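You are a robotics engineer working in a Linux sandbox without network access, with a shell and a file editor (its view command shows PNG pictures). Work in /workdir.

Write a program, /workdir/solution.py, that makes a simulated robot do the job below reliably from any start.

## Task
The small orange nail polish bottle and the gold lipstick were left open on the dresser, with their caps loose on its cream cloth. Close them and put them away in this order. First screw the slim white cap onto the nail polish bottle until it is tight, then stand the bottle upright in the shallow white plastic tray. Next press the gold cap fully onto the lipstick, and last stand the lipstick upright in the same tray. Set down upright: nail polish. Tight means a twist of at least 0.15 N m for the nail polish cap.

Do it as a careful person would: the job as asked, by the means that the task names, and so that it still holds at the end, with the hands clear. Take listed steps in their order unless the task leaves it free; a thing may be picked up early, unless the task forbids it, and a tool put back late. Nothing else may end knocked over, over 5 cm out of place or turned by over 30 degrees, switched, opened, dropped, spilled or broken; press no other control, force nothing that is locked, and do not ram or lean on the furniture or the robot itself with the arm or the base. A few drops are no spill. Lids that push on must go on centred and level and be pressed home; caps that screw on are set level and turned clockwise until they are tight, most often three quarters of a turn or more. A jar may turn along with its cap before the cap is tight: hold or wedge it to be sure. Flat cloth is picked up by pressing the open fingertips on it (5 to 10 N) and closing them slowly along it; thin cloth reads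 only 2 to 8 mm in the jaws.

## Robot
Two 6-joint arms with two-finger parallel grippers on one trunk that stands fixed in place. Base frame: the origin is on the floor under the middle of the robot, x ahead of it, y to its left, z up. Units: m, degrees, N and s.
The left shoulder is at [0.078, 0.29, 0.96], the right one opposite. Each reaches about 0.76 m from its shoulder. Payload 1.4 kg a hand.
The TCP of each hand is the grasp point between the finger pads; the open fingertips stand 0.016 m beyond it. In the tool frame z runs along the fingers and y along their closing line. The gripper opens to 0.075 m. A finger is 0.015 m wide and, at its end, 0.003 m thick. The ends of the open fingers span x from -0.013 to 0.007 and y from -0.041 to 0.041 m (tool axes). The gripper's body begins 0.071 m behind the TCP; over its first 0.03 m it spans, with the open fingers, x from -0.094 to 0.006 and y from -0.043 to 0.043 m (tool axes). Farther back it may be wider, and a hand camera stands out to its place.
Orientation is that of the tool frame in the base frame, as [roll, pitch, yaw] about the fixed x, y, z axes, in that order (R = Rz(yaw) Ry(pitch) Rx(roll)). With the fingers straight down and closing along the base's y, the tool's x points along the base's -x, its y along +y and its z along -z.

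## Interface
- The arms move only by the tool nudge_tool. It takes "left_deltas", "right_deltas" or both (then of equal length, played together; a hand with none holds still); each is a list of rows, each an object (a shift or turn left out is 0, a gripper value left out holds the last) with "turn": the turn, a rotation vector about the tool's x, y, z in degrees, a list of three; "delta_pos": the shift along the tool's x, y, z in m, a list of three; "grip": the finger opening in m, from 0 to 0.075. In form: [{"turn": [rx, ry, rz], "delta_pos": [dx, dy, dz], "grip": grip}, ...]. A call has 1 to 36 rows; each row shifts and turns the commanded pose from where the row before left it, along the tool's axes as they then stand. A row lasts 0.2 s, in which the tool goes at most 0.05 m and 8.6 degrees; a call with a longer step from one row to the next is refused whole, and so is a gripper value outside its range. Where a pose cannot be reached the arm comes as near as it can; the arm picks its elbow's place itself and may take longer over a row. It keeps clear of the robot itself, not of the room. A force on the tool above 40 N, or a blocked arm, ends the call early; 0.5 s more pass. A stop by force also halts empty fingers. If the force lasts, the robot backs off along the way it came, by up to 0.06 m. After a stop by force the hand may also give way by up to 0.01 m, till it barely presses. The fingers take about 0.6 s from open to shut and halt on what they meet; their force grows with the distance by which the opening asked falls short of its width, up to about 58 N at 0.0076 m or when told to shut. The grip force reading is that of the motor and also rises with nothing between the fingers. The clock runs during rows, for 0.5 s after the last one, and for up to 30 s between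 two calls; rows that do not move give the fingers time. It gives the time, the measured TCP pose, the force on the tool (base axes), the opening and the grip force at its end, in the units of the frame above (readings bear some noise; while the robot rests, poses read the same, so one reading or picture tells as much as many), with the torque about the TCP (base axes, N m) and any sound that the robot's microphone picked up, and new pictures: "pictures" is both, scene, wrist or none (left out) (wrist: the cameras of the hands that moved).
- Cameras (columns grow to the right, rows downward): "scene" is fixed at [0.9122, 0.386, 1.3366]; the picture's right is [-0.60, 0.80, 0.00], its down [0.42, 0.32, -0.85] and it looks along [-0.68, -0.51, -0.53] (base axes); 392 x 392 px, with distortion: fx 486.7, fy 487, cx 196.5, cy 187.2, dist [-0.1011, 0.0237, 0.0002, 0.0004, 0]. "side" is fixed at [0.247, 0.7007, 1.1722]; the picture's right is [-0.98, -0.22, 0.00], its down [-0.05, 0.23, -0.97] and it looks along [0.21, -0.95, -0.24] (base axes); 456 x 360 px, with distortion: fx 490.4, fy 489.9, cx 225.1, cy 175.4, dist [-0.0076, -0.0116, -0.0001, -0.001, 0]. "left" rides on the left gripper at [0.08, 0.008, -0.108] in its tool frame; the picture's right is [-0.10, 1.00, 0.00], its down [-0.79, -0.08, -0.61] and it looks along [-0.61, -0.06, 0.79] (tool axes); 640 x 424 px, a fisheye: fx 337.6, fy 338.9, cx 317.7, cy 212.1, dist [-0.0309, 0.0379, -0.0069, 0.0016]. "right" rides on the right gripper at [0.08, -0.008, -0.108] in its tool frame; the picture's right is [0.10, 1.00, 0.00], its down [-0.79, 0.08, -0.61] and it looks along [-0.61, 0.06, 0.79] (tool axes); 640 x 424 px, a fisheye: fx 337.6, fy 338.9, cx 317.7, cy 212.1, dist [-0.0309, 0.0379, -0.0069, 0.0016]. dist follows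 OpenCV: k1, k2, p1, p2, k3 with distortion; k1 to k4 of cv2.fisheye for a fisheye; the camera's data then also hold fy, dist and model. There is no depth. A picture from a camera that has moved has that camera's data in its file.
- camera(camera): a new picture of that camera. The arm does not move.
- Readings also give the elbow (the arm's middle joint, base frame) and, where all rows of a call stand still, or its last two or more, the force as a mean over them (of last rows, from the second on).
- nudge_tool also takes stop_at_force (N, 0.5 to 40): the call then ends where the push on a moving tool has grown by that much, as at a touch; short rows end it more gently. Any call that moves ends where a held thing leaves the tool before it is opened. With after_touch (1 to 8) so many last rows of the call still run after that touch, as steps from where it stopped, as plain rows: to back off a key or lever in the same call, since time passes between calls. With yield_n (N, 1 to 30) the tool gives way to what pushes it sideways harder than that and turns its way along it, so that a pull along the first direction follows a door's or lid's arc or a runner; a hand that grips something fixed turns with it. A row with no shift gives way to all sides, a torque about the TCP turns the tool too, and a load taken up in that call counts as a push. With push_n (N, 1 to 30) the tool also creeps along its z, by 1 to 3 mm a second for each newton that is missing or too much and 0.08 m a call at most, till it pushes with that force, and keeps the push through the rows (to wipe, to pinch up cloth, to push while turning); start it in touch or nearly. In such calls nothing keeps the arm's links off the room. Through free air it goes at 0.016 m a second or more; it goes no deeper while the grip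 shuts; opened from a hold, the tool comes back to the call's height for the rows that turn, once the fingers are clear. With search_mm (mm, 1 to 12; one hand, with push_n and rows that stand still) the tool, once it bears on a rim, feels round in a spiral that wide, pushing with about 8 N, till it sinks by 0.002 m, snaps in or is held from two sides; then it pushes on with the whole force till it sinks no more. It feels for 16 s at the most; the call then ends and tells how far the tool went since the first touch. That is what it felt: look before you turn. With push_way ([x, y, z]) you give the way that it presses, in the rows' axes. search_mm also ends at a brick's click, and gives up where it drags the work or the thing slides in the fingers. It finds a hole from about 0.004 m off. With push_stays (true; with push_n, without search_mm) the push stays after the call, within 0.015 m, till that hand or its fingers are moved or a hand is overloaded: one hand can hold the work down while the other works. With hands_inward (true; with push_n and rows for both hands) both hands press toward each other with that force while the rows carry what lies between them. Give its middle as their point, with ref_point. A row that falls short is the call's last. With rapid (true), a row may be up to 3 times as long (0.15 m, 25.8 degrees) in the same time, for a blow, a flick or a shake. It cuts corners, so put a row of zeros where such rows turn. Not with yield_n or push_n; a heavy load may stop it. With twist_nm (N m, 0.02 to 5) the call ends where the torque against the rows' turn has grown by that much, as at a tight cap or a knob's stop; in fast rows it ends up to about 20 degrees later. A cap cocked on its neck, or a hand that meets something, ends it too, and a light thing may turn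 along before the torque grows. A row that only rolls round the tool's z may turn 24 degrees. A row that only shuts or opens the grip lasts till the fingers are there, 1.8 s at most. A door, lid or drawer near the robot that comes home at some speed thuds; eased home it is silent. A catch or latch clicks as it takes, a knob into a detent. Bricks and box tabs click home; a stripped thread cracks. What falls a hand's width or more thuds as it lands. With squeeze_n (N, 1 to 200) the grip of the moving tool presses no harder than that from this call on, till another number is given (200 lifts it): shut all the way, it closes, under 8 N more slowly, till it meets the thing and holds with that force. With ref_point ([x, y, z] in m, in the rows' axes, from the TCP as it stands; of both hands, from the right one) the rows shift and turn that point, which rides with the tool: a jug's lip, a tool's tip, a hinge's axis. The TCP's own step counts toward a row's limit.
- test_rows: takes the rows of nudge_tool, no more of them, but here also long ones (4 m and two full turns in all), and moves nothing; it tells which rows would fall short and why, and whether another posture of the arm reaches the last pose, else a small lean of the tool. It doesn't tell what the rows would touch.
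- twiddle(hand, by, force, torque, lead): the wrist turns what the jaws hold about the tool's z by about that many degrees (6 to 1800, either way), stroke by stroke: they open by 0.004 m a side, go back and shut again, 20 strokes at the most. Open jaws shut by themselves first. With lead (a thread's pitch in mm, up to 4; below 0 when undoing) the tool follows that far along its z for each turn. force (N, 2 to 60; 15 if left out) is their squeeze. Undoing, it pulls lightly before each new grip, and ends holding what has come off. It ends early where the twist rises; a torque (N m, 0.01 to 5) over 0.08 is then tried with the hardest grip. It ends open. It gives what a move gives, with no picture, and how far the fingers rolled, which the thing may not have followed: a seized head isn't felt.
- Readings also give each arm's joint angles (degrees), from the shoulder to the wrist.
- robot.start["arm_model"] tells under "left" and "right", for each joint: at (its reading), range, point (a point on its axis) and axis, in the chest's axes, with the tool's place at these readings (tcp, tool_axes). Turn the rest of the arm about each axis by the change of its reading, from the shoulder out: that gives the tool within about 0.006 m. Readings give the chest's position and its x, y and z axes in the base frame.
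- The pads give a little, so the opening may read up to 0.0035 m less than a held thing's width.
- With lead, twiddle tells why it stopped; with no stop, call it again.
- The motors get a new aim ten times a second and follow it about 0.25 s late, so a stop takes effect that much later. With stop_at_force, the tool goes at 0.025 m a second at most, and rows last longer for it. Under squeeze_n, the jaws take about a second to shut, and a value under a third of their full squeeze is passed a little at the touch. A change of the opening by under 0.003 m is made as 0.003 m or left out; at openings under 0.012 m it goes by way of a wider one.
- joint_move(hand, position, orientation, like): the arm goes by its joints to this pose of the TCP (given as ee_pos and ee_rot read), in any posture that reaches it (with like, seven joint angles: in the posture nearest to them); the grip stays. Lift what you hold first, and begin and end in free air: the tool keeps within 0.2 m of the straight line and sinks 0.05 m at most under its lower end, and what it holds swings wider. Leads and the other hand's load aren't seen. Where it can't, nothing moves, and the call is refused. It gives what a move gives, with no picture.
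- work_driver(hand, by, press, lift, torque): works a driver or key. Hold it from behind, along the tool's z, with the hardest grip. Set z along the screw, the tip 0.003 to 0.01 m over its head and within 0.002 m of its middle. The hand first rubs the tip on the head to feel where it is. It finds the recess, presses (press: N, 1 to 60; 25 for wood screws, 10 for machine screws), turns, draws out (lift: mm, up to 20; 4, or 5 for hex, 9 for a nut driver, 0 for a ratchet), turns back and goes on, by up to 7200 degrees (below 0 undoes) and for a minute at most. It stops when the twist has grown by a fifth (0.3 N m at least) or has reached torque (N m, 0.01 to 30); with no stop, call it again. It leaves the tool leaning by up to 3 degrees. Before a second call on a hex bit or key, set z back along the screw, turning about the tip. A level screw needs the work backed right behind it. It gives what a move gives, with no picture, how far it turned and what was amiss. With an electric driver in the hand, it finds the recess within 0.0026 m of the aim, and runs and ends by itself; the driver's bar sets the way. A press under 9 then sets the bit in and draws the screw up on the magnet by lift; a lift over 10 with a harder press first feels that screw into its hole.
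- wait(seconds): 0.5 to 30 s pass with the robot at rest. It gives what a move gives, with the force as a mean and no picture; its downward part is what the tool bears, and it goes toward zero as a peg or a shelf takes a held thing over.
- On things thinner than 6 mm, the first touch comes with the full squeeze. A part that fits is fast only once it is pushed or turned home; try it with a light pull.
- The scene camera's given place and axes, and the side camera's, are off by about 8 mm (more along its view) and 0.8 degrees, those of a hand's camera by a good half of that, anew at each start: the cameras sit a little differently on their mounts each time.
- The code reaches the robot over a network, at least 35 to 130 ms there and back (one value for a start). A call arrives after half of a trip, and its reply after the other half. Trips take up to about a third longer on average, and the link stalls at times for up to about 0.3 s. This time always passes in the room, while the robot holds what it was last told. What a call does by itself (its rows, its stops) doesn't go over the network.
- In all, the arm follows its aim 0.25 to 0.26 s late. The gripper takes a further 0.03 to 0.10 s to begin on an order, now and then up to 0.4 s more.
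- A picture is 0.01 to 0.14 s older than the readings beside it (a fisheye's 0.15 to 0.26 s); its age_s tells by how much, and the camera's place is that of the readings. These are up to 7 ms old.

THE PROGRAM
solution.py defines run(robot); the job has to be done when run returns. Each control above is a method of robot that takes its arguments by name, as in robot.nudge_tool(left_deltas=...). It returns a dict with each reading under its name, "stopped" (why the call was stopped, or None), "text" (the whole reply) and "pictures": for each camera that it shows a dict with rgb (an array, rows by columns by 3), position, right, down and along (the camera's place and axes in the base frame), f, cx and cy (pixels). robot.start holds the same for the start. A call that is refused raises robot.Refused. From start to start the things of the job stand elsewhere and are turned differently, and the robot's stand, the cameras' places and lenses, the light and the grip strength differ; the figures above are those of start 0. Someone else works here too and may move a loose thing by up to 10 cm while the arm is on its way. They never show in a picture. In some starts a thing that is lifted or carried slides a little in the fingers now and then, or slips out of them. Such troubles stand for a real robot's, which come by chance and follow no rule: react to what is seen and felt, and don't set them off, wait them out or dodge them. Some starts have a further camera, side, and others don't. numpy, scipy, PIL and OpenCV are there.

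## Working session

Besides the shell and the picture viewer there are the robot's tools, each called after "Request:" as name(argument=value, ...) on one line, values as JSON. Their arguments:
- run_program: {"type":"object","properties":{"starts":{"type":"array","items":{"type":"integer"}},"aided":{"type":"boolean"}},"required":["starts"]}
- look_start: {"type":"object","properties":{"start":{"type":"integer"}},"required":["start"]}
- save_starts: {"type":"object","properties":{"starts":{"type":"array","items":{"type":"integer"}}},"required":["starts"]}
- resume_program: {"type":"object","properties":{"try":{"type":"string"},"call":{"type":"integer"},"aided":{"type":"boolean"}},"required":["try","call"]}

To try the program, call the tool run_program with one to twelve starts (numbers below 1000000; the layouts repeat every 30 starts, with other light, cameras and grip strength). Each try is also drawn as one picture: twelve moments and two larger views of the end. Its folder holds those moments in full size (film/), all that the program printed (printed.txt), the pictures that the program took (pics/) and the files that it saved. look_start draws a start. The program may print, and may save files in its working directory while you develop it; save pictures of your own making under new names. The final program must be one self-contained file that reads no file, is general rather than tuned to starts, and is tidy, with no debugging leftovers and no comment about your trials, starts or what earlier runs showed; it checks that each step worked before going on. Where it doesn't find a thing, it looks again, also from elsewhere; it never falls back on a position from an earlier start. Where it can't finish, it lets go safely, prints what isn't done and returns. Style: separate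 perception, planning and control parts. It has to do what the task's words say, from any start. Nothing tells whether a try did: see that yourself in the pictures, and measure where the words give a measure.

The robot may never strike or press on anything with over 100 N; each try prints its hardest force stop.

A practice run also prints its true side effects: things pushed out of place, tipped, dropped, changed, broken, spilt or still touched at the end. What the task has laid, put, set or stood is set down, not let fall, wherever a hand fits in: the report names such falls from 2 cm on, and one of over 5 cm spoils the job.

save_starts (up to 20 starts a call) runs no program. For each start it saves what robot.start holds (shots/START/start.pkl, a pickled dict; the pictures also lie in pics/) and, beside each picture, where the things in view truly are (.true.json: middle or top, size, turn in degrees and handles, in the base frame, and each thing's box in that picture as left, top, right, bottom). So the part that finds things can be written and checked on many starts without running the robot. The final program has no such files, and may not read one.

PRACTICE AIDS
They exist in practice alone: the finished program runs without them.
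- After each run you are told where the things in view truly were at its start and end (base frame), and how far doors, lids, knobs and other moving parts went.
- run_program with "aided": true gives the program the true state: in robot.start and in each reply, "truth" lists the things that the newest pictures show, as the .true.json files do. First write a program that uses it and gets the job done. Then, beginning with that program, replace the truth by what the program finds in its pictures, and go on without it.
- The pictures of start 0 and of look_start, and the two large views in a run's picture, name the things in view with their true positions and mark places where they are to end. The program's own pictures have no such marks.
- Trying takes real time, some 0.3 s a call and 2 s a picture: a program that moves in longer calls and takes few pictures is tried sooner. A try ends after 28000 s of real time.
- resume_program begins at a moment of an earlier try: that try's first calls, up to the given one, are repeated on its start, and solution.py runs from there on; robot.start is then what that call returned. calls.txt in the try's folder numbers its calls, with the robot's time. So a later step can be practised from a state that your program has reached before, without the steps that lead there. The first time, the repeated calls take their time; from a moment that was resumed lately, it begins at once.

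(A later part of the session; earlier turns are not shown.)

View /workdir/pics/f282.png

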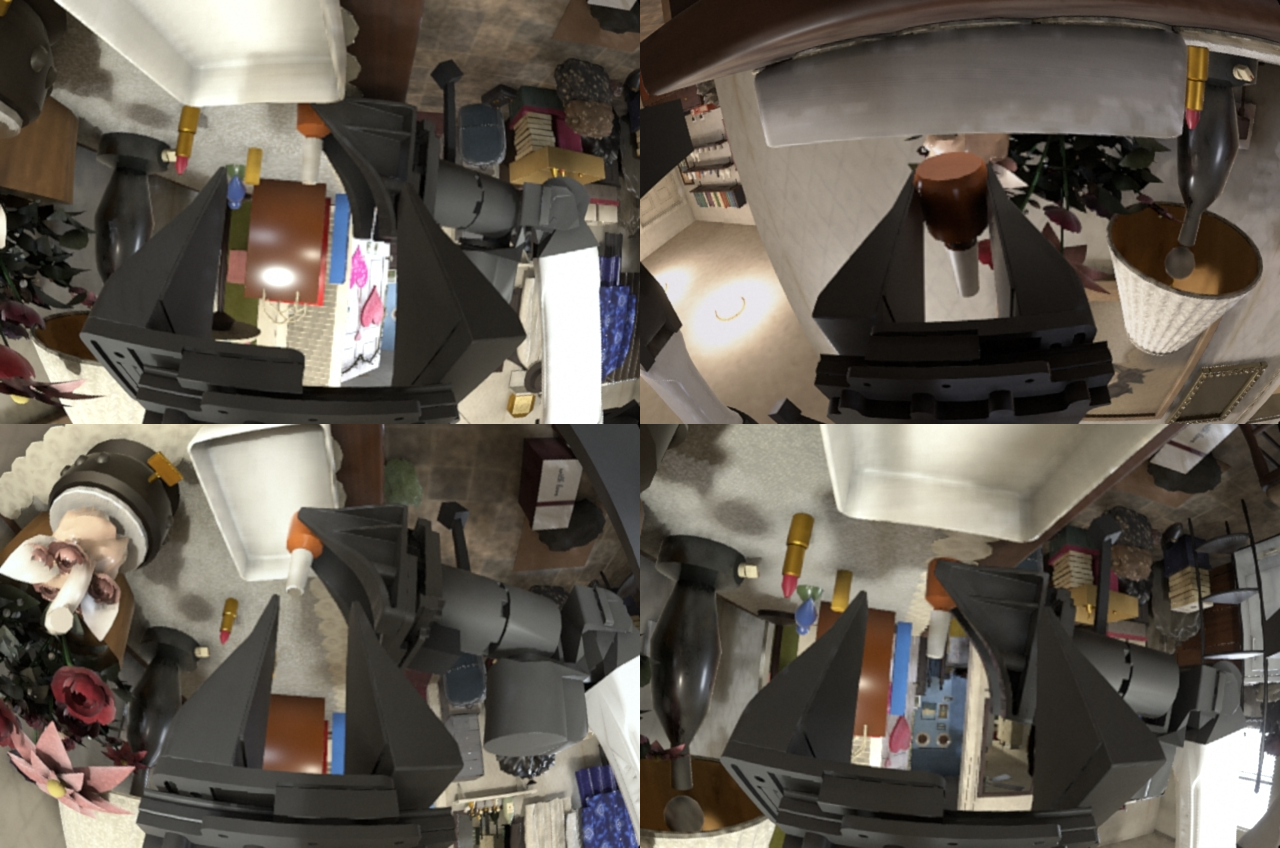

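View /workdir/pics/f280.png

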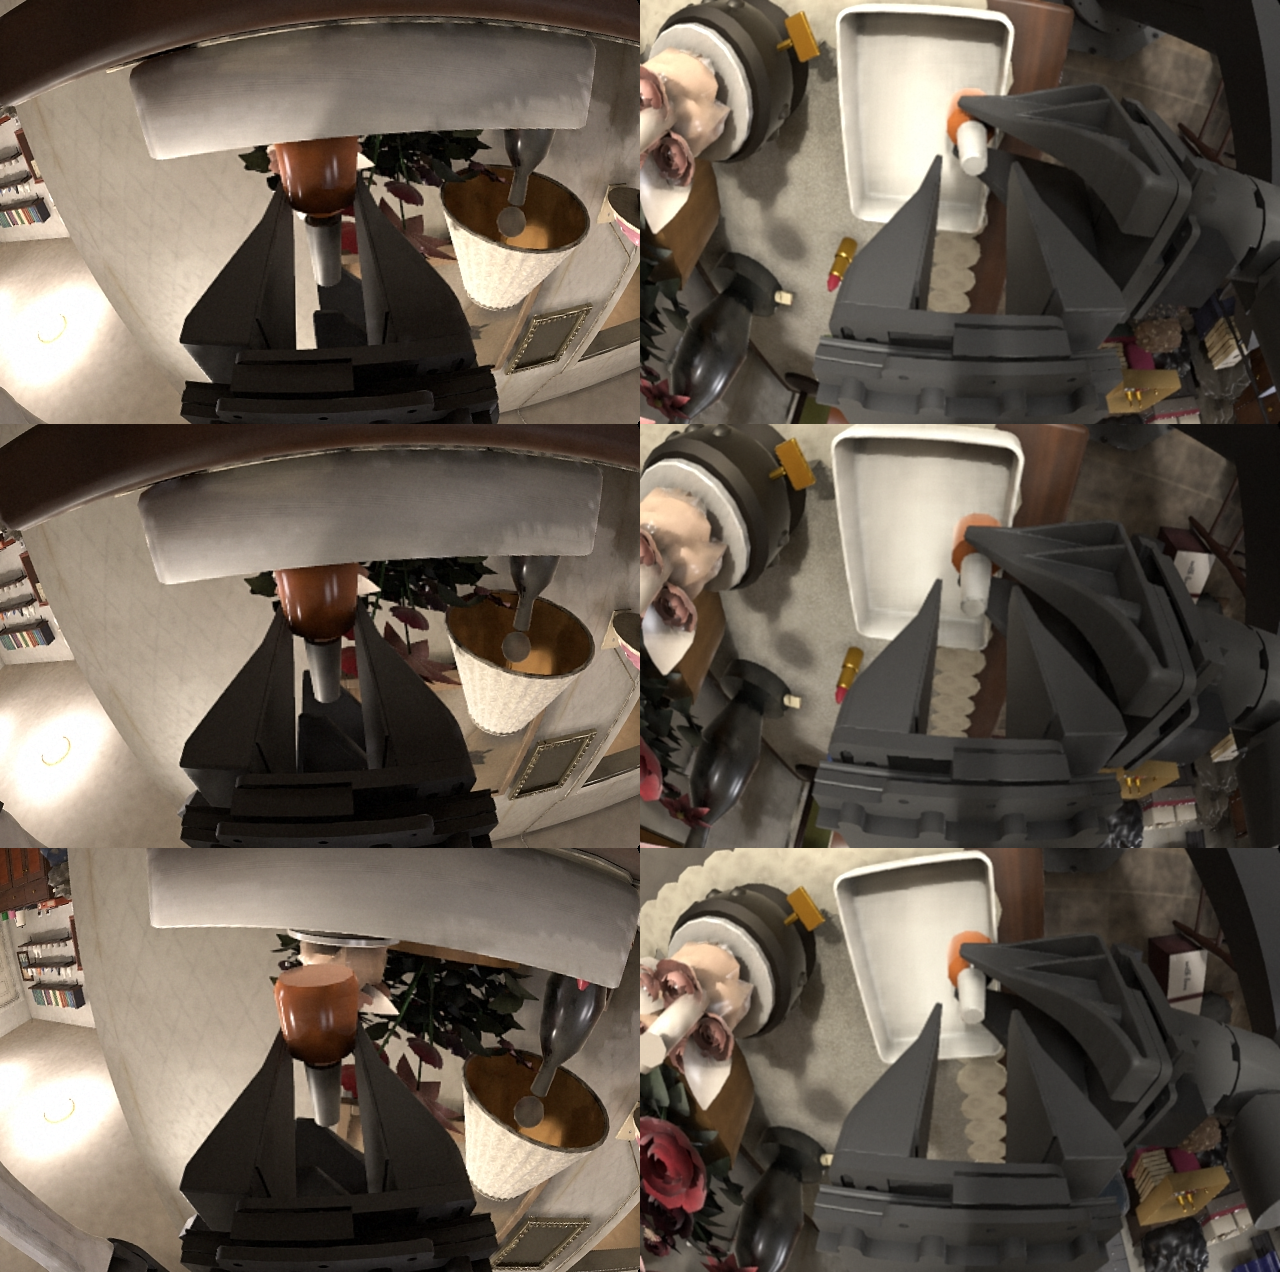

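```bash
cd /workdir && cat dev.py tr.sh ed.py build.py; cat src/5_control.py; python3 build.py dev.py
```

```text
# ---------------------------------------------------------------- dev harness
import pickle, os, time, traceback, copy, sys
np.set_printoptions(precision=2, suppress=True, linewidth=200)
TN = {BOTTLE: 'nail polish', WHITE_CAP: 'nail polish cap', LIPSTICK: 'lipstick', GOLD_CAP: 'lipstick cap'}
SN = {BOTTLE: 'B', WHITE_CAP: 'W', LIPSTICK: 'L', GOLD_CAP: 'G'}
def log(*a):
    with open('trace.txt', 'a') as f: print(f'[{R.n}]', *a, file=f)
class Logged:
    def __init__(s, robot):
        s.r = robot; s.start = robot.start; s.Refused = robot.Refused; s.log = []; s.truth = {}; s.n = 0; s.note(None, {}, robot.start)
    def note(s, name, kw, o):
        for t in o.get('truth') or []: s.truth[t['name'] + ('_top' if 'top' in t else '')] = dict(t, n=s.n)
        e = dict(o); e['pictures'] = {k: {a: b for a, b in p.items() if a != 'rgb'} for k, p in (o.get('pictures') or {}).items()}
        s.log.append((s.n, name, kw, e))
        if s.n and (o.get('heard') or o.get('stopped')): log('!!', o.get('heard'), o.get('stopped'))
    def __getattr__(s, name):
        if name.startswith('__') or name == 'r': raise AttributeError(name)
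        f = getattr(s.r, name)
        def g(**kw):
            s.n += 1; o = f(**kw); s.note(name, kw, o); return o
        return g
    def __getstate__(s): return {k: v for k, v in s.__dict__.items() if k not in ('r', 'Refused', 'start')}
    def __setstate__(s, d): s.__dict__.update(d)
    def save(s): pickle.dump(s.log, open('log.pkl', 'wb'))
class _P(pickle.Pickler):
    def persistent_id(s, o):
        if isinstance(o, type) and globals().get(o.__name__) is o and o.__module__ == __name__: return o.__name__
class _U(pickle.Unpickler):
    def persistent_load(s, n): return globals()[n]
def checkpoint(job):
    v, job.eyes.views = job.eyes.views, []
    _P(open(f'ck_{R.n}.pkl', 'wb'), 2).dump((R, job)); job.eyes.views = v
def P(p): return '(%.0f %.0f %.0f az%.0f p%.0f)' % (*(p[:3, 3] * 1e3), hand_azimuth(p) / DEG, np.degrees(np.arccos(-p[2, 2])))
def tell(h, tag='', goal=None):
    o = h.reply; s = h.side
    e = '' if goal is None else 'err %s' % (difference(goal, h.pose)[:3] * 1e3).round(1)
    log(f"{s[0]} {tag} t{o['t']} {P(h.pose)} {e} F{o[s+'_ft_force']} w{o[s+'_width']}")
def wrap(cls, name, after=None, before=None):
    f = getattr(cls, name, None) if isinstance(cls, type) else cls.get(name)
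    if f is None: return
    def g(*a, **k):
        if before: before(*a, **k)
        r = f(*a, **k)
        try:
            if after: after(r, *a, **k)
        except Exception as e: log('hook', name, repr(e))
        return r
    g.__name__ = name
    setattr(cls, name, g) if isinstance(cls, type) else cls.__setitem__(name, g)
def _things(m, T, view, names):
    Q = T.poses(); out = []
    for n in names:
        t = R.truth.get(TN[n]); c = place(Q[n], UP * SOLIDS[n].height / 2)
        out.append(SN[n] + ('(-)' if n not in m else '(%.2f) %s/%.0f' % (m[n], ' '.join('%.0f' % x for x in c * 1e3), np.degrees(np.arccos(min(1, Q[n][2, 2])))) + ('' if t is None or t['n'] != R.n else ' d%s/%s' % (','.join('%.0f' % x for x in (c - t['centre']) * 1e3), t['tilt']))))
    log('   see', view.side[0], '; '.join(out))
wrap(Tracker, 'follow', _things)
wrap(Tracker, 'view', before=lambda T, side, p: R.log[-1][3].__setitem__('tracker', {k: copy.deepcopy(v) for k, v in T.__dict__.items() if k != 'arms'}))
wrap(Hand, 'settle', lambda r, h, g, *a, **k: tell(h, 'settle', g))
wrap(Hand, 'grip', lambda r, h, *a, **k: tell(h, 'grip'))
wrap(Hand, 'press', lambda r, h, *a, **k: log('press', r, 'Fz', [e[3]['left_ft_force'][2] for e in R.log[-4:]]))
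wrap(Hand, 'sink', lambda r, h, g, fall, lift_first=True: lift_first or tell(h, 'sink', g))
wrap(Skills, 'go', lambda r, j, h, g: tell(h, 'go', g))
wrap(Room, 'best', lambda r, room, o, purpose, *a: log('   plan', room.side[0], purpose, P(r), 'crowd %.2f' % room.crowding(r), np.array(list(room.gaps(r))).round(1)))
wrap(Skills, 'choose_grasp', lambda r, j, n, part: log('   grasp', r[0].side[0], SN[part], r[1] is not None and P(r[1]), 'crowd %.2f' % r[2]))
def _route(r, room, goal):
    ps = [room.tracker.joints[room.side]] + r
    g = np.array([list(room.gaps(room.tracker.tool_at(room.side, a + s * (b - a)))) for a, b in zip(ps, ps[1:]) for s in np.linspace(0.1, 0.9, 7)])
    if g.size and g.min() < 0.6: log('   route', len(r), g.min(axis=0).round(1), [SN.get(n, n[:4]) for n in room.frames])
wrap(Room, 'route', _route)
wrap(globals(), 'search', lambda r, v, name, *a: log('   search', SN[name], len(v), '%.2f' % r[1], None if r[0] is None else (place(r[0], UP * SOLIDS[name].height / 2) * 1e3).round(), None if r[0] is None else 'az%.0f tilt%.0f' % (azimuth_of(r[0][:3, 2]) / DEG, np.arccos(min(1, r[0][2, 2])) / DEG), 'true', [R.truth.get(TN[name], {}).get(k) for k in ('centre', 'tilt', 'n')]))
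def _tray(r, v, *a):
    t = R.truth.get('pod tray'); log('   tray', len(v), '%.2f' % r[1], None if r[0] is None else (r[0][:3, 3] * 1e3).round(), t and (t['centre'], t['n']))
wrap(globals(), 'find_tray', _tray)
wrap(globals(), 'find_hem', lambda r, v, *a: log('   hem %.2f' % r[1], azimuth_of(r[0][:3, 0]) / DEG))
_gap = lambda f: (rotation(-UP * f.azimuth) @ f.gap * 1e3).round(2)
wrap(Fitting, 'rehearse', lambda r, f, gap, *a: log('rehearsed', SN[f.cap], (rotation(-UP * f.azimuth) @ gap * 1e3).round(1), _gap(f), 'trim', (f.trim * 1e3).round(1)))
wrap(Fitting, 'lower', lambda r, f, h: log('lowered', SN[f.cap], _gap(f)))
wrap(Fitting, 'look', lambda r, f: log('   gap', _gap(f))  or r and log('   bare'))
wrap(Job, 'twist', lambda r, j, n: log('twist', n, '%.2f %.2f' % (r, -j.tracker[BOTTLE][:3, 2] @ j.right.reply['left_torque']), j.right.opening))
_cg = Tracker.check_grip
def _check_grip(T, view, name):
    c = T.covariance.trace(); _cg(T, view, name)
    if T.covariance.trace() > c * 1.00001: log('   SLID?', SN[name], view.side)
Tracker.check_grip = _check_grip
def _step(name):
    def f(j, *a, **k):
        log('==', name, 'cpu %.0f' % time.process_time()); checkpoint(j); R.save()
        if name == 'get_clear' and STOP_AT_TROUBLE: R.camera(camera=LEFT); R.camera(camera=RIGHT); raise SystemError('stop at trouble')
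    return f
for _n in ('survey', 'cap_bottle', 'screw', 'stow_bottle', 'cap_lipstick', 'press', 'stow_lipstick', 'get_clear', 'stand_up'): wrap(Job, _n, before=_step(_n))
STOP_AT_TROUBLE = False
RESUME = None
CLEAR = False
def run(robot):
    global R
    if RESUME:
        R, job = _U(open('/workdir/runs/' + RESUME, 'rb')).load(); R.r = robot; R.Refused = robot.Refused; R.start = robot.start; job.__dict__.setdefault('dropped', set()); job.troubles = min(job.troubles, 2)
        for h in job.hands: h.__dict__.setdefault('squeezing', bool(job.tracker.load(h.side)))
    else:
        R = Logged(robot); job = Job(R)
    try:
        if RESUME and CLEAR:
            for h in job.hands: attempt('get clear', job.get_clear, h)
        job.run()
    except SystemError: pass
    except Exception: print(traceback.format_exc()[-500:])
    R.save(); print('calls', R.n, 'cpu %.0f' % time.process_time())
#!/bin/bash
# tr.sh RUN from to : condensed trace
awk -v a=$2 -v b=${3:-9999} '{n=substr($1,2)+0} n>=a && n<=b' runs/$1/trace.txt | sed -E "s/; (${4:-L|G})\([^;]*//g; s/ F\[[^]]*\]//" | grep -v "plan . rest\|plan . look on\| go t\|see . ${5:-L}(\|see . $" | cut -c1-150
def sub(p,a,b,n=1):
    p={'g':'src/0_geometry.py','i':'src/1_images.py','t':'src/2_tracker.py','f':'src/3_finding.py','p':'src/4_planning.py','c':'src/5_control.py','j':'src/6_job.py'}.get(p,p)
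    s=open(p).read(); assert s.count(a)>=1,(p,a); assert n==0 or s.count(a)==1,('many',a); open(p,'w').write(s.replace(a,b))
def span(p,a,b,new):
    p={'g':'src/0_geometry.py','i':'src/1_images.py','t':'src/2_tracker.py','f':'src/3_finding.py','p':'src/4_planning.py','c':'src/5_control.py','j':'src/6_job.py'}.get(p,p)
    s=open(p).read(); i=s.index(a); j=s.index(b,i+1) if b else len(s); open(p,'w').write(s[:i]+new+s[j:])
import sys,glob
src=''.join(open(f).read() for f in sorted(glob.glob('src/[0-9]_*.py')))
for extra in sys.argv[1:]: src+=open(extra).read()
open('solution.py','w').write(src.rstrip()+'\n')
compile(src,'solution.py','exec')
print(len(src.splitlines()),'lines')
# =============================================================================
# Control: moving soft, sticky joints to true poses
# =============================================================================

class Friction:
    """Learns how far each joint trails its command: a sag, plus a slack against the way it goes."""

    def __init__(self):
        self.lag = np.c_[np.zeros(6), [0.2, 0.8, 0.5, 0.35, 0.3, 0.2]] * DEG
        self.doubt = np.tile(np.diag([0.2, 0.12]) ** 2, (6, 1, 1)) * DEG ** 2

    def lead(self, way):
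        return self.lag[:, 0] + self.lag[:, 1] * way

    def learn(self, way, shortfall, travel):
        self.doubt[:, 0, 0] += (0.04 * DEG) ** 2 + (0.01 * travel) ** 2
        self.doubt[:, 1, 1] += (0.02 * DEG) ** 2
        noise = np.array([0.06, 0.12, 0.2, 0.2, 0.08, 0.06]) * DEG
        for j in np.flatnonzero(way):
            row = np.array([1, way[j]])
            gain = self.doubt[j] @ row / (row @ self.doubt[j] @ row + noise[j] ** 2)
            self.lag[j] += gain * np.clip(shortfall[j], -3 * noise[j], 3 * noise[j])
            self.doubt[j] -= np.outer(gain, row @ self.doubt[j])


class Hand:
    """One arm. Its joints stick, so the command leads each one by what its friction takes."""

    OPEN = 0.075
    STIFFNESS = np.array([80, 73, 73, 10, 10, 10])  # N m per radian
    MOST_LEAD = 18 * DEG

    def __init__(self, robot, tracker, side):
        self.robot, self.tracker, self.side, self.arm = robot, tracker, side, tracker.arms[side]
        self.aim, self.friction = read_pose(robot.start, side), Friction()
        self.reply, self.snapped, self.adrift, self.squeezing = robot.start, False, False, False

    @property
    def pose(self):
        return self.tracker[self.side]

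    @property
    def joints(self):
        return self.tracker.joints[self.side]

    @property
    def opening(self):
        return self.tracker.openings[self.side]

    @property
    def is_holding(self):
        """Whether the shut fingers have something between them."""
        return self.squeezing and self.opening > 6 * MM

    def call(self, control, **arguments):
        try:
            self.reply = getattr(self.robot, control)(**arguments)
        except self.robot.Refused as refusal:
            raise Trouble(f"the robot refuses: {refusal}") from None
        self.tracker.read(self.reply)
        self.snapped |= any(sound in str(self.reply.get("heard")) for sound in ("snap", "click"))
        return self.reply

    def send(self, aims, grip=None, **options):
        """Command the tool along these poses (as the robot reads them), one row each."""
        rows = []
        for aim in aims:
            for step in line(self.aim, aim, 45 * MM, 8 * DEG):
                change = inverse(self.aim) @ step
                shift, turn = np.round(change[:3, 3], 4), np.round(rotation_vector(change[:3, :3]) / DEG, 1)
                rows.append({"delta_pos": shift.tolist(), "turn": turn.tolist()})
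                self.aim = self.aim @ offset(np.r_[shift, turn * DEG])
        if grip is not None:
            rows[0]["grip"] = float(grip)
        for first in range(0, len(rows), 36):
            held = self.opening if self.squeezing and grip is None else 0
            reply = self.call("nudge_tool", **{self.side + "_deltas": rows[first:first + 36]}, **options)
            slid = self.opening < held - 5 * MM
            if reply["stopped"] or slid or "out of reach" in reply["text"]:
                self.aim, self.adrift = read_pose(reply, self.side), not reply["stopped"]
                mishap = "loses its grip" if slid else "is held back"
                raise Trouble(reply["stopped"] or f"the {self.side} hand {mishap}")

    def drive(self, aims):
        """Command the joints along these angles."""
        self.send([self.arm.forward(self.arm.within_limits(q, 1.5 * DEG)) for q in aims])

    def anchor(self):
        """If the robot has cut a command short, let the command start anew from where the arm is."""
        if self.adrift:
            position, angles, joints = (self.reply[self.side + key] for key in ("_ee_pos", "_ee_rot", "_joint angles"))
            aim = read_pose(self.reply, self.side)
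            with suppress(Trouble):
                self.call("joint_move", hand=self.side, position=position, orientation=angles, like=joints)
                self.aim, self.adrift = aim, False

    def follow(self, path, free=True):
        """Take the joints along a list of readings; a move through free air has to arrive."""
        path, way, aims = np.array([self.joints] + list(path)), np.zeros(6), []
        for k in range(len(path) - 1):
            ahead = path[min(k + 3, len(path) - 1)] - path[k]
            way = np.where(np.abs(ahead) > 0.03 * DEG, np.sign(ahead), way)
            aims += [q + self.friction.lead(way) for q in path[k + (k > 0):k + 2]]
        self.drive(aims + aims[-1:])
        if free and not self.adrift:
            miss = difference(self.arm.forward(self.joints), self.arm.forward(path[-1]))
            self.adrift = np.linalg.norm(miss[:3]) > 15 * MM or np.linalg.norm(miss[3:]) > 4 * DEG
            if self.adrift:
                raise Trouble(f"the {self.side} hand has met something")
            self.friction.learn(way, path[-1] - self.joints, np.abs(path[-1] - path[0]).max())

    def joint_path(self, poses):
        path = [self.joints]
        for goal in poses:
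            q, miss = self.tracker.joints_for(self.side, goal, path[-1])
            if miss > 1 * MM:
                raise NoWay(f"the {self.side} hand cannot reach {np.round(goal[:3, 3], 3)}")
            path.append(q)
        return path[1:]

    def slide(self, goal, step=10 * MM):
        """Move the tool straight to a true pose."""
        self.follow(self.joint_path(line(self.pose, goal, step, step / (4 * MM) * DEG)))

    def settle(self, goal, step=10 * MM, within=0.7 * MM, tries=3):
        """Move straight to a true pose and work off what is left, if need be by a stroke from above."""
        for _ in range(tries):
            self.slide(goal, step)
            left = difference(self.pose, goal)
            if np.linalg.norm(left[:3]) < within and np.linalg.norm(left[3:]) < within / (1 * MM) * DEG:
                break
        if abs(left[2]) > 3.5 * MM:
            self.sink(goal, 10 * MM)

    def sink(self, goal, fall, lift_first=True):
        """Go down evenly by fall, ending at goal. The same stroke repeats within some tenths of a millimetre."""
        heights = np.linspace(fall, 0, int(fall / MM) + 1)
        path = self.joint_path([shifted(goal, UP * h) for h in heights])
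        run = (path[-1] - path[0]) / fall
        way = np.where(np.abs(run) > 0.02 * DEG / MM, np.sign(run), 0)
        aims = [path[0] + self.friction.lead(-way)] * (2 * lift_first)
        aims += [q + self.friction.lead(way) for q in path + path[-1:]]
        self.drive(aims)

    def travel(self, corners):
        """Move briskly from one set of joint readings to the next, starting and ending each leg gently."""
        path = []
        for a, b in zip([self.joints] + corners, corners):
            count = len(line(self.arm.forward(a), self.arm.forward(b), 22 * MM, 4.5 * DEG)) + 1
            path += [a + share * (b - a) for share in 0.5 - 0.5 * np.cos(np.pi * np.arange(1, count + 1) / count)]
        self.follow(path)
        self.anchor()

    def hop(self, goal):
        """Move briskly to a true pose nearby, or as near to it as the arm allows."""
        self.travel([self.tracker.joints_for(self.side, goal)[0]])

    def ease(self):
        """Stop pushing or twisting."""
        self.drive([self.joints] * 2)

    def lift(self, rise):
        self.hop(shifted(self.pose, UP * rise))

    def draw_back(self):
        self.hop(shifted(backed(self.pose, 0.04), UP * 0.005))

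    def grip(self, opening, squeeze=200):
        self.squeezing = not opening
        self.send([self.aim], grip=opening, squeeze_n=squeeze)
        return self.opening

    def open_wide(self):
        """Take empty fingers out of the camera's view."""
        if not self.is_holding and self.opening < self.OPEN - 5 * MM:
            self.grip(self.OPEN)

    def roll(self, start, first, last):
        """Roll about the z axis of the pose start, from one angle to another."""
        angles = np.linspace(first, last, int(abs(last - first) / (6 * DEG)) + 2)[1:]
        self.follow(self.joint_path([start @ pose(axes=rotation(UP * angle)) for angle in angles]), free=False)

    def press(self, goal, most):
        """Press straight down at goal, harder and harder, until something snaps or the force is most (N).

        The joints are springs, so a force comes from leading each by its share of it.
        """
        def bear(forces):
            self.drive([q + give * force for force in [*forces, forces[-1]]])
            return forces[-1]

        q = self.joint_path([goal])[0]
        give = self.arm.jacobian(q)[2] / -self.STIFFNESS
        most, force = min(most, self.MOST_LEAD / np.abs(give).max()), 0
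        while force < most and not self.snapped:
            force = bear(np.minimum(force + np.arange(1, 4), most))
        bear(np.linspace(force, 0, int(force / 1.5) + 1))


2385 lines
```

Request:
run_program(starts=[282,280], aided=true)

```text
start 282: the program ran to its end; ended at 402 s after 283 calls; force stops 0; side effects: none; picture: runs/047_start282/film.png
truly, at the start (base frame, m): nail polish middle [0.475, -0.058, 0.824], turned 153.0 degrees; pod tray top [0.384, -0.169, 0.806], turned 40.0 degrees; lipstick middle [0.571, -0.143, 0.835], turned -50.0 degrees; music box winding key middle [0.383, -0.272, 0.842], turned to -0.0 degrees (shut 0.0, open 360.0); pod tray middle [0.384, -0.169, 0.819], turned 40.0 degrees; music box swan middle [0.452, -0.311, 0.915], turned to 0.1 degrees (shut 0.0, open 360.0); music box middle [0.453, -0.313, 0.835], turned -120.0 degrees; silk flower basket middle [0.575, -0.329, 0.961], turned -50.0 degrees; nail polish cap middle [0.602, 0.039, 0.818], turned -50.0 degrees; lipstick cap middle [0.666, -0.038, 0.824], turned -50.0 degrees
truly, at the end (base frame, m): nail polish middle [0.358, -0.195, 0.828], turned 162.0 degrees; pod tray top [0.384, -0.169, 0.806], turned 40.0 degrees; lipstick middle [0.413, -0.149, 0.839], turned -46.0 degrees; nail polish cap middle [0.358, -0.195, 0.859], turned 39.0 degrees; music box winding key middle [0.383, -0.272, 0.842], turned to -0.0 degrees (shut 0.0, open 360.0); lipstick cap middle [0.413, -0.149, 0.855], turned -76.0 degrees; pod tray middle [0.384, -0.169, 0.819], turned 40.0 degrees; music box swan middle [0.452, -0.311, 0.915], turned to 0.1 degrees (shut 0.0, open 360.0); music box middle [0.453, -0.313, 0.835], turned -120.0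 degrees; silk flower basket middle [0.575, -0.329, 0.961], turned -50.0 degrees
truly, parts that move: music box winding key turns from 0 (shut) to 360 (open) degrees: -0 at the start, -0 to -0 on the way, -0 at the end; music box swan turns from 0 (shut) to 360 (open) degrees: 0.1 at the start, 0.1 to 0.1 on the way, 0.1 at the end; dresser lamp knob turns from 0 (shut) to 90 (open) degrees: 0 at the start, 0 to 0 on the way, 0 at the end; dresser top right drawer slides from 0 (shut) to 349 (open) mm: 0 at the start, 0 to 0 on the way, 0 at the end; dresser top left drawer slides from 0 (shut) to 349 (open) mm: 0 at the start, 0 to 0 on the way, 0 at the end
Done.
calls 283 cpu 32

start 280: the program ran to its end; ended at 463 s after 295 calls; force stops 0; side effects: none; picture: runs/047_start280/film.png
truly, at the start (base frame, m): nail polish middle [0.493, 0.047, 0.824], turned 39.0 degrees; pod tray top [0.4, -0.107, 0.806], turned 50.0 degrees; lipstick middle [0.556, -0.039, 0.835], turned -54.0 degrees; music box winding key middle [0.417, -0.209, 0.842], turned to -0.0 degrees (shut 0.0, open 360.0); pod tray middle [0.4, -0.107, 0.819], turned 50.0 degrees; music box swan middle [0.492, -0.235, 0.915], turned to 0.1 degrees (shut 0.0, open 360.0); music box middle [0.493, -0.237, 0.835], turned -110.0 degrees; nail polish cap middle [0.576, 0.136, 0.818], turned -40.0 degrees; silk flower basket middle [0.616, -0.23, 0.961], turned -40.0 degrees; lipstick cap middle [0.653, 0.072, 0.824], turned -40.0 degrees
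truly, at the end (base frame, m): nail polish middle [0.378, -0.142, 0.828], turned 115.0 degrees; pod tray top [0.398, -0.11, 0.806], turned 52.0 degrees; lipstick middle [0.422, -0.086, 0.839], turned -67.0 degrees; nail polish cap middle [0.378, -0.142, 0.859], turned 118.0 degrees; music box winding key middle [0.417, -0.209, 0.842], turned to -0.0 degrees (shut 0.0, open 360.0); lipstick cap middle [0.422, -0.086, 0.855], turned -81.0 degrees; pod tray middle [0.398, -0.11, 0.819], turned 52.0 degrees; music box swan middle [0.492, -0.235, 0.915], turned to 0.1 degrees (shut 0.0, open 360.0); music box middle [0.494, -0.237, 0.835], turned -110.0 degrees; silk flower basket middle [0.616, -0.23, 0.961], turned -40.0 degrees
truly, parts that move: music box winding key turns from 0 (shut) to 360 (open) degrees: -0 at the start, -0 to -0 on the way, -0 at the end; music box swan turns from 0 (shut) to 360 (open) degrees: 0.1 at the start, 0.1 to 0.1 on the way, 0.1 at the end; dresser lamp knob turns from 0 (shut) to 90 (open) degrees: 0 at the start, 0 to 0 on the way, 0 at the end; dresser top right drawer slides from 0 (shut) to 349 (open) mm: 0 at the start, 0 to 0 on the way, 0 at the end; dresser top left drawer slides from 0 (shut) to 349 (open) mm: 0 at the start, 0 to 0 on the way, 0 at the end
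Trying to screw the white cap tight: stopped in row 7 (left hand): the held thing left the tool; the commanded pose is now the measured one
Done.
calls 295 cpu 49
```

```bash
cd /workdir && cp solution_v5_final.py solution.py; grep -n "==" runs/047_start282/trace.txt runs/047_start280/trace.txt | cut -c1-90; ./tr.sh 047_start282 44 100 | grep -v twist; echo; ./tr.sh 047_start280 52 235 | grep -v "twist 1"
```

```text
runs/047_start282/trace.txt:1:[0] == survey cpu 0
runs/047_start282/trace.txt:25:[11] == cap_bottle cpu 5
runs/047_start282/trace.txt:60:[44] == screw cpu 9
runs/047_start282/trace.txt:180:[159] == stow_bottle cpu 15
runs/047_start282/trace.txt:214:[185] == cap_lipstick cpu 20
runs/047_start282/trace.txt:257:[226] == press cpu 25
runs/047_start282/trace.txt:280:[264] == stow_lipstick cpu 27
runs/047_start280/trace.txt:1:[0] == survey cpu 0
runs/047_start280/trace.txt:25:[11] == cap_bottle cpu 5
runs/047_start280/trace.txt:59:[40] == screw cpu 9
runs/047_start280/trace.txt:77:[55] == get_clear cpu 13
runs/047_start280/trace.txt:81:[57] == get_clear cpu 13
runs/047_start280/trace.txt:87:[62] == screw cpu 13
runs/047_start280/trace.txt:112:[76] == stand_up cpu 21
runs/047_start280/trace.txt:238:[203] == stow_bottle cpu 35
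runs/047_start280/trace.txt:272:[231] == cap_lipstick cpu 40
runs/047_start280/trace.txt:315:[267] == press cpu 44
runs/047_start280/trace.txt:321:[277] == stow_lipstick cpu 45
[44]    see l B(1.03) 462 -57 820/0 d-13,1,-4/0; W(0.65) 462 -57 854/0 d-13,1,-4/0
[44] == screw cpu 9
[44]    plan l hold the bottle (460 -51 812 az-71 p85) crowd 0.03 [5.6 8.6 1.4 0.8 4.1 9.4]
[46] l grip t66.8 (441 -37 896 az-41 p41)  w0.0472
[48]    see r B(0.86) 462 -58 820/0 d-13,0,-4/0; W(0.66) 462 -58 854/0 d-13,0,-4/0
[50] l settle t75.2 (450 -23 816 az-71 p85) err [-0.3  0.   0.8] w0.0472
[51]    see r B(0.77) 462 -58 820/0 d-13,0,-4/0; W(0.63) 462 -58 855/0 d-13,0,-3/0
[53] l settle t79.0 (461 -52 815 az-71 p85) err [ 1.3 -1.1  2. ] w0.0472
[54]    see r B(-); W(0.59) 462 -58 855/0 d-13,0,-3/0
[57] l settle t82.7 (460 -50 812 az-71 p85) err [-0.3  0.7 -1.2] w0.0472
[58] l grip t83.7 (460 -51 812 az-71 p85)  w0.0289
[59]    see r B(-); W(0.55) 463 -58 856/0 d-14,0,-2/0
[60]    plan l offer the cap (345 -141 873 az-61 p85) crowd 0.00 [10.3 16.4  1.2  6.7  4.4  4.3]
[61] r grip t87.3 (360 -116 908 az29 p46)  w0.03
[64]    see l B(0.62) 349 -148 877/2 d-12,-2,1/2; W(0.67) 351 -148 911/2 d-11,-2,0/2
[65]    see r B(0.89) 349 -147 876/2 d-12,-1,0/2; W(0.54) 351 -148 911/2 d-11,-2,-0/2
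[67] r settle t99.3 (353 -147 952 az29 p2) err [0.6 0.6 0.8] w0.03
[68]    see l B(0.61) 349 -147 876/2 d-12,-1,-0/2; W(0.62) 351 -147 911/2 d-11,-1,-0/2
[69]    see r B(0.87) 350 -146 876/2 d-11,-0,-0/2; W(0.54) 352 -147 911/3 d-10,-1,-0/2
[72] r settle t104.8 (353 -147 919 az29 p3) err [ 0.4  0.4 -0.2] w0.03
[73] r grip t106.0 (352 -146 919 az29 p2)  w0.0144
[85] r grip t121.4 (353 -146 918 az-61 p2)  w0.0304
[87]    see l B(0.68) 350 -146 876/2 d-11,0,-1/2; W(-)
[88]    see r B(0.78) 350 -146 876/2 d-11,0,-1/2; W(0.76) 351 -146 910/2 d-11,-0,0/2
[89] r settle t127.1 (351 -146 918 az29 p2) err [ 0.1  0.  -0.4] w0.0304
[90] r grip t128.5 (351 -147 918 az29 p2)  w0.0137
[98] r grip t139.8 (350 -145 917 az-61 p2)  w0.0296
[100]    see l B(0.69) 349 -146 876/2 d-11,1,-2/2; W(-)

[52]    plan l offer the cap (367 -82 877 az-39 p85) crowd 0.00 [ 9.2 16.5  1.2  7.3  4.4  3.6]
[53] r grip t82.0 (377 -20 908 az31 p45)  w0.03
[55] !! None stopped in row 7 (left hand): the held thing left the tool; the commanded pose is now the measured one
[55] == get_clear cpu 13
[57] r grip t91.8 (225 -205 997 az30 p14)  w0.0742
[57] == get_clear cpu 13
[58] l grip t92.7 (488 55 905 az-68 p85)  w0.0
[59] l grip t93.7 (488 55 905 az-68 p85)  w0.0119
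[62] l grip t101.7 (224 205 1003 az-30 p16)  w0.0746
[62] == screw cpu 13
[69]    search B 3 1.00 [461.  24. 815.] az-140 tilt90 true [[0.459, 0.022, 0.815], 93, 69]
[69]    see l B(1.01) 460 23 814/92 d1,1,-1/93; W(1.08) 434 -0 812/92 d1,-0,-2/93
[71]    see l B(1.01) 459 24 815/92 d0,2,-0/93; W(1.11) 433 1 813/93 d0,1,-1/93
[73]    see l B(0.91) 459 24 815/93 d0,2,-0/93; W(0.98) 434 1 813/93 d1,1,-1/93
[75]    see l B(1.00) 459 24 815/92 d0,2,-0/93; W(1.17) 433 1 813/92 d0,1,-1/93
[76] == stand_up cpu 21
[78]    grasp l B (461 25 823 az-138 p5) crowd 0.00
[79] l grip t141.8 (224 206 997 az-30 p14)  w0.0406
[81]    see l B(0.94) 459 23 815/93 d0,1,0/93; W(0.84) 434 0 813/93 d1,0,-1/93
[84] l settle t155.0 (459 22 854 az-138 p5) err [ 0.7 -0.9  0.9] w0.0406
[85]    see l B(0.94) 459 23 815/93 d0,1,0/93; W(1.05) 434 0 813/93 d1,0,-1/93
[87] l settle t158.9 (461 24 823 az-138 p5) err [-0.1 -0.5 -0.1] w0.0406
[88]    see l B(0.81) 460 23 815/93 d1,1,0/93; W(0.94) 434 0 813/93 d1,0,-1/93
[91] l settle t162.8 (459 26 822 az-138 p6) err [-1.7  1.5 -1.7] w0.0406
[92] l grip t164.0 (459 26 822 az-138 p6)  w0.0287
[93]    see l B(0.76) 458 25 815/93 d1,1,0/93; W(1.01) 434 0 813/93 d2,0,-1/93
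[94]    plan l bring the nail polish bottle to its place (478 31 831 az-69 p87) crowd 0.00 [ 4.3  8.3  2.1  1.3  4.   9.8 10.9]
[94]    route 3 [ 3.2  8.1  0.5  1.6  1.  10.4  4.3] ['L', 'G', 'tray', 'dres']
[97]    see l B(0.03) 478 28 842/1 d0,0,0/1; W(0.08) 479 28 877/1 d1,0,-0/1
[98]    see r B(1.05) 480 31 841/1 d2,3,-1/1; W(0.90) 481 30 875/1 d3,2,-2/1
[100]    see r B(1.06) 480 30 841/1 d2,2,-1/1; W(1.00) 481 30 875/1 d3,2,-2/1
[102] l settle t185.8 (477 31 832 az-69 p87) err [-0.4  0.2 -1. ] w0.0287
[103] l sink t189.8 (479 31 821 az-69 p88) err [ 2.3 -0.3  3.8] w0.0287
[104] l grip t190.9 (479 31 821 az-68 p88)  w0.0508
[106]    see l B(0.10) 482 26 822/0 d2,2,-2/0; W(0.29) 482 26 857/0 d1,2,-1/0
[107]    see r B(0.98) 482 26 822/0 d2,2,-2/0; W(0.74) 482 27 857/0 d1,3,-1/0
[107]    plan l hold the bottle (479 33 815 az-68 p85) crowd 0.01 [4.1 7.9 1.7 0.9 3.8 9.8]
[109] l grip t195.9 (467 68 831 az-69 p88)  w0.0469
[111]    see r B(0.97) 481 26 822/0 d1,2,-2/0; W(0.78) 481 26 857/0 d0,2,-1/0
[113] l settle t200.6 (467 60 817 az-69 p85) err [-0.4 -0.2 -0.5] w0.0469
[114]    see r B(0.93) 481 26 822/0 d1,2,-2/0; W(0.82) 481 26 857/0 d0,2,-1/0
[116] l settle t204.5 (480 33 816 az-68 p85) err [1.2 0.2 0.9] w0.0469
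[117]    see r B(-); W(0.92) 481 26 857/0 d-0,2,-1/0
[120] l settle t208.4 (478 32 815 az-68 p85) err [-0.8 -0.7 -0.1] w0.0469
[121] l grip t209.9 (478 32 815 az-68 p85)  w0.0294
[122]    see r B(-); W(0.79) 480 26 857/0 d1,2,-1/0
[123]    plan l offer the cap (348 -112 876 az-51 p85) crowd 0.00 [10.9 18.2  1.2  6.4  4.4  3.6]
[124] r grip t213.8 (383 -34 907 az32 p46)  w0.0297
[127]    see l B(0.67) 351 -116 878/1 d4,1,1/1; W(0.88) 351 -116 913/1 d4,2,2/1
[128]    see r B(0.88) 352 -117 877/2 d5,-0,-0/1; W(0.66) 352 -118 911/2 d5,-0,0/1
[130] r settle t226.9 (352 -119 951 az39 p2) err [-0.4  0.1 -0.5] w0.0297
[131]    see l B(0.65) 352 -117 877/2 d5,-0,-0/1; W(0.90) 352 -118 911/2 d5,0,0/1
[132]    see r B(0.79) 351 -117 877/2 d4,-0,-0/1; W(0.99) 352 -118 911/2 d5,-0,0/1
[134] r settle t231.2 (352 -119 919 az39 p2) err [ 0.3 -0.3 -0.5] w0.0297
[135] r grip t232.6 (352 -118 919 az39 p2)  w0.0149
[147] r grip t248.6 (351 -117 914 az-50 p2)  w0.03
[149]    see l B(0.71) 351 -117 877/1 d3,0,0/1; W(-)
[150]    see r B(0.79) 352 -116 877/2 d4,1,0/1; W(0.74) 352 -118 911/2 d4,0,1/1
[151] r settle t254.5 (352 -118 919 az39 p2) err [ 0.1 -0.3 -0.8] w0.03
[152] r grip t255.7 (352 -117 919 az39 p2)  w0.0139
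[160] r grip t267.3 (352 -117 916 az-51 p2)  w0.03
[162]    see l B(0.66) 351 -116 877/2 d3,1,-0/2; W(-)
[163]    see r B(0.80) 351 -116 877/2 d3,1,-0/2; W(0.69) 352 -117 911/2 d3,1,2/2
[165] r settle t274.3 (353 -117 919 az39 p2) err [ 0.7  0.1 -0. ] w0.03
[166] r grip t275.7 (352 -117 919 az39 p2)  w0.0145
[176] twist 5 0.25 0.13 0.0145
[178] r grip t291.5 (351 -117 916 az-45 p2)  w0.0294
[180]    see l B(0.66) 350 -116 877/2 d3,2,-0/2; W(-)
[181]    see r B(0.77) 350 -116 877/3 d3,2,-0/2; W(0.84) 351 -118 910/3 d4,1,2/2
[182] r settle t297.3 (351 -119 919 az39 p3) err [-0.1 -0.5  0.6] w0.0294
[183] r grip t298.7 (351 -120 919 az39 p3)  w0.0142
[189] twist 5 0.26 0.16 0.0142
[194] twist 5 0.28 0.18 0.0142
[199] twist 5 0.31 0.17 0.0142
[201] r grip t318.5 (350 -121 916 az34 p3)  w0.0304
[203] == stow_bottle cpu 35
[204]    plan r take the white cap (349 -114 909 az34 p0) crowd 0.00 [ 9.1 16.2  2.5 11.9  2.4  8.8]
[205] r grip t324.3 (349 -122 953 az39 p3)  w0.0343
[205]    route 2 [10.9 17.6  4.4 17.5  2.   9.8  0.1] ['L', 'G', 'tray', 'dres']
[207]    see r B(0.82) 348 -115 872/1 d4,2,-0/0; W(1.19) 348 -116 905/1 d4,0,1/0
[209] r settle t330.1 (347 -115 938 az34 p1) err [-0.6  0.6 -0.6] w0.0343
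[210]    see r B(0.83) 348 -115 872/1 d4,2,-0/0; W(0.77) 348 -116 905/1 d4,-0,1/0
[211] r settle t332.6 (348 -116 909 az33 p1) err [-0.2 -0.1  0.6] w0.0343
[212]    see r B(0.82) 348 -116 872/1 d4,1,0/0; W(0.68) 348 -116 904/1 d4,-0,0/0
[213] r grip t334.7 (348 -116 908 az33 p1)  w0.0149
[214]    see r B(0.86) 348 -115 872/1 d4,2,0/0; W(0.85) 348 -116 905/1 d4,-0,1/0
[215] l grip t336.0 (345 -110 866 az-52 p86)  w0.0512
[217]    see r B(0.88) 348 -115 872/1 d4,2,0/0; W(0.88) 348 -116 904/0 d4,0,0/0
[218]    see l B(0.54) 348 -116 873/1 d4,1,1/0; W(-)
[219] l grip t339.3 (320 -80 876 az-51 p86)  w0.0749
[219]    plan r bring the nail polish bottle to its place (380 -135 869 az39 p1) crowd 0.00 [ 7.  14.6  1.3  1.7  1.1  9.2]
[221]    see l B(0.93) 348 -115 872/1 d4,2,-0/0; W(-)
[221]    tray 1 0.68 [ 404. -113.  798.] ([0.398, -0.11, 0.819], 221)
[221]    tray 1 0.68 [ 404. -113.  798.] ([0.398, -0.11, 0.819], 221)
[221]    plan r bring the nail polish bottle to its place (380 -141 869 az38 p1) crowd 0.02 [ 7.2 14.9  1.3  1.7  0.9  9.2  2.8]
[221]    route 2 [ 9.  16.   0.1  4.6  1.   8.4  0.9] ['L', 'G', 'tray', 'dres']
[223]    see r B(0.67) 382 -142 878/0 d5,1,-1/1; W(0.57) 381 -142 910/1 d4,0,0/1
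[224]    see l B(0.94) 382 -142 878/1 d5,1,-1/1; W(-)
[224]    tray 1 0.75 [ 404. -113.  798.] ([0.398, -0.11, 0.819], 224)
[224]    tray 1 0.75 [ 404. -113.  798.] ([0.398, -0.11, 0.819], 224)
[226] r settle t353.6 (380 -141 871 az38 p1) err [-0.6 -0.3 -0.6] w0.0149
[227] r sink t357.7 (380 -141 863 az38 p2) err [0.6 0.8 6.3] w0.0149
[228] r grip t358.7 (380 -141 857 az38 p1)  w0.037
[230]    see r B(0.58) 383 -139 824/0 d5,3,-4/0; W(0.89) 383 -139 856/0 d5,3,-3/0
[231]    see l B(0.81) 383 -141 825/0 d5,1,-3/0; W(0.79) 383 -140 857/0 d5,2,-2/0
[231] == cap_lipstick cpu 40
[232] r grip t362.1 (381 -142 903 az38 p1)  w0.0749
[232]    plan l take the gold cap (656 77 833 az-6 p53) crowd 0.02 [12.3  4.  12.7  4.7  2.   0.9 16.2  3.9]
[233] l grip t363.1 (311 -0 955 az-50 p31)  w0.0409
[235]    see l B(-); W(-)
```

```bash
cd /workdir && cat runs/045_start282/pics/076_right.json; ls runs/045_start282/pics | sed -n 1,12p; grep -n "def near_side" -A10 src/*.py | cut -d- -f3-; grep -n "^SOLIDS" -B3 -A14 src/0_geometry.py src/1_images.py | cut -c1-170; grep -n "def level_grasp" -A62 src/4_planning.py
```

```text
{"position": [0.2009, -0.2226, 1.0743], "right": [-0.4902, 0.8715, -0.0128], "down": [0.4458, 0.2634, 0.8555], "along": [0.749, 0.4137, -0.5176], "f": 337.6, "cx": 317.7, "cy": 212.1, "fy": 338.9, "dist": [-0.0309, 0.0379, -0.0069, 0.0016], "model": "fisheye", "age_s": 0.204}000_left.json
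000_left.png
000_right.json
000_right.png
000_scene.json
000_scene.png
000_side.json
000_side.png
004_left.json
004_left.png
006_left.json
006_left.png
src/1_images.py:21:    def near_side(self, where, eye, heights):
        """Points at these heights on the side that the solid, at the pose where, turns to the eye."""
        angles = azimuth_of(place(inverse(where), eye)) + np.array([-40, 0, 40]) * DEG
        return place(where, [UP * z + self.radius_at(z) * heading(angle) for z in heights for angle in angles])

    def hides(self, points, eye, beyond=0.0):
        """Which points are behind or in the solid (own frame), seen from eye."""
        rays = unit(points - eye)
        nearest = rays @ (UP * self.height / 2 - eye)
        depths = nearest[:, None] + np.arange(-36, 37) * MM
        probes = eye + rays[:, None] * depths[..., None]
src/1_images.py-76-        return inside.any(axis=1) & ~inside.all(axis=1)
src/1_images.py-77-
src/1_images.py-78-
src/1_images.py:79:SOLIDS = {
src/1_images.py-80-    BOTTLE: Solid("orange", [(13.3, 0), (14.7, 2.7), (13.6, 29.9), (5.7, 36.3), (5.7, 43.5)]),
src/1_images.py-81-    LIPSTICK: Solid("gold", [(8.2, 0), (8.9, 0.8), (8.9, 24.8), (7.4, 25.8), (7.4, 48.6), (5.9, 49.4),
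src/1_images.py-82-                             (5.9, 57.7), (2.2, 65.8)]),
src/1_images.py-83-    GOLD_CAP: Solid("gold", [(9.6, 0), (9.6, 44.8), (8.9, 45.5)]),
src/1_images.py-84-    WHITE_CAP: Solid("white", [(8.1, 0), (6.0, 32.6), (5.3, 33.3)]),
src/1_images.py-85-}
src/1_images.py-86-CAPPED_LIPSTICK = Solid("gold", [(8.9, 0), (8.9, 25.8), (9.6, 26.3), (9.6, 71.8)])
src/1_images.py-87-
src/1_images.py-88-# A finger's edge in the tool frame, y outward from its pad: down the pad's far side, then up its back.
src/1_images.py-89-FINGER_EDGE = np.array([(-40.1, 0, -35), (-21.5, 0, -6), (-13.2, 0, 6), (-3.6, 0, 15.7), (7.5, 0, 15.3),
src/1_images.py-90-                        (7.5, 2.5, 13.6), (7.3, 7.3, -12), (7.7, 22.2, -49)]) * MM
src/1_images.py-91-FINGER_ROOT = np.array([(7.7, 22, -64), (7.7, 0, -64), (-60, 0, -64)]) * MM
src/1_images.py-92-GRIPPER_BODY = np.array([(x, y, z) for x in (-94, 6) for y in (-43, 43) for z in (-101, -71)]) * MM
src/1_images.py-93-
329:    def level_grasp(self):
330-        """A pose that holds the bottle low and from the side, which leaves its cap to the other hand."""
331-        options = []
332-        for turn in self.TURNS * 0.6:
333-            azimuth = self.inward - 15 * DEG + turn
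334-            tool = backed(pose(place(self.poses[BOTTLE], UP * 0.014), hand_axes(azimuth, 85 * DEG)), 0.007)
335-            options.append((0.5 * abs(turn), tool, backed(tool, self.STAND_OFF)))
336-        return self.best(options, "hold the bottle")
337-
338-    def turning(self, cap, azimuth):
339-        """The cost and the first azimuth of quarter turns of a cap that the other hand offers, facing azimuth."""
340-        def cost(start):
341-            return 3 * self.effort(*(down_the_axis(cap, height, start - roll * DEG)
342-                                     for height, roll in ((0.025, 90), (0.025, 60), (0.025, 30), (0.06, 0))))
343-
344-        return min((cost(start) + 0.1 * k, start) for k, start in enumerate(azimuth + np.array([90, 105, 75]) * DEG))
345-
346-    def screwing_pose(self):
347-        """Where to hold the bottle, near the front edge, so that the other hand has room to turn the cap."""
348-        other = Planner(self.tracker, OTHER[self.side], 0.03, alone=True)
349-        seat, options = inverse(self.poses[self.side]) @ self.poses[WHITE_CAP], []
350-        middle = place(self.frames[FRONT], self.poses[TRAY][:3, 3])[1]
351-        for along in np.arange(-0.04, 0.11, 0.02):
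352-            for inset in (0.06, 0.05, 0.04):
353-                foot = place(self.poses[FRONT], [inset, middle + along, Tray.HEIGHT + 0.028])
354-                lean = np.cross(heading(other.outward(foot)), UP)
355-                for turn in self.TURNS[:7]:
356-                    tool = held_upright(self.poses[self.side], self.poses[BOTTLE], foot, self.inward - 12 * DEG + turn)
357-                    options += [(3 * abs(along) - 20 * inset + 0.5 * abs(turn) + 2 * tilt,
358-                                 turned(tool, lean * tilt, foot), backed(tool, self.STAND_OFF))
359-                                for tilt in np.array([0, 8, 16, 24]) * DEG]
360-        return self.best(options, "offer the cap", lambda tool: other.turning(tool @ seat, hand_azimuth(tool))[0])
361-
362-    def tray_feet(self, name):
363-        """(cost, point) places on the tray's floor: the bottle goes to the right end, the lipstick to the left."""
364-        tray = self.poses[TRAY]
365-        end = np.sign(tray[1, 0]) * (1 if name == LIPSTICK else -1)
366-        return [(10 * np.hypot(along - 0.035, across), place(tray, [end * along, across, Tray.FLOOR]))
367-                for along in (0.05, 0.035, 0.02, 0, -0.02, -0.035, -0.05) for across in (-0.015, 0, 0.015)]
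368-
369-    def cloth_feet(self, inset):
370-        """(cost, point) places on the cloth beside the tray, about so far from the front edge and near the shoulder."""
371-        def is_free(foot):
372-            distances = [np.linalg.norm(place(self.frames[name], foot)) for name in SOLIDS if name in self.frames]
373-            return not self.tracker.is_over_tray(foot, 0.06) and all(distance > 0.07 for distance in distances)
374-
375-        feet = [place(self.poses[FRONT], [inset + deeper, along, 0])
376-                for along in np.arange(-0.2, 0.11, 0.02) for deeper in (0, 0.015)]
377-        return [(5 * np.linalg.norm(foot - self.base), np.r_[foot[:2], self.tracker.table_height])
378-                for foot in feet if foot[1] > self.poses[TRAY][1, 3] and is_free(foot)]
379-
380-
```

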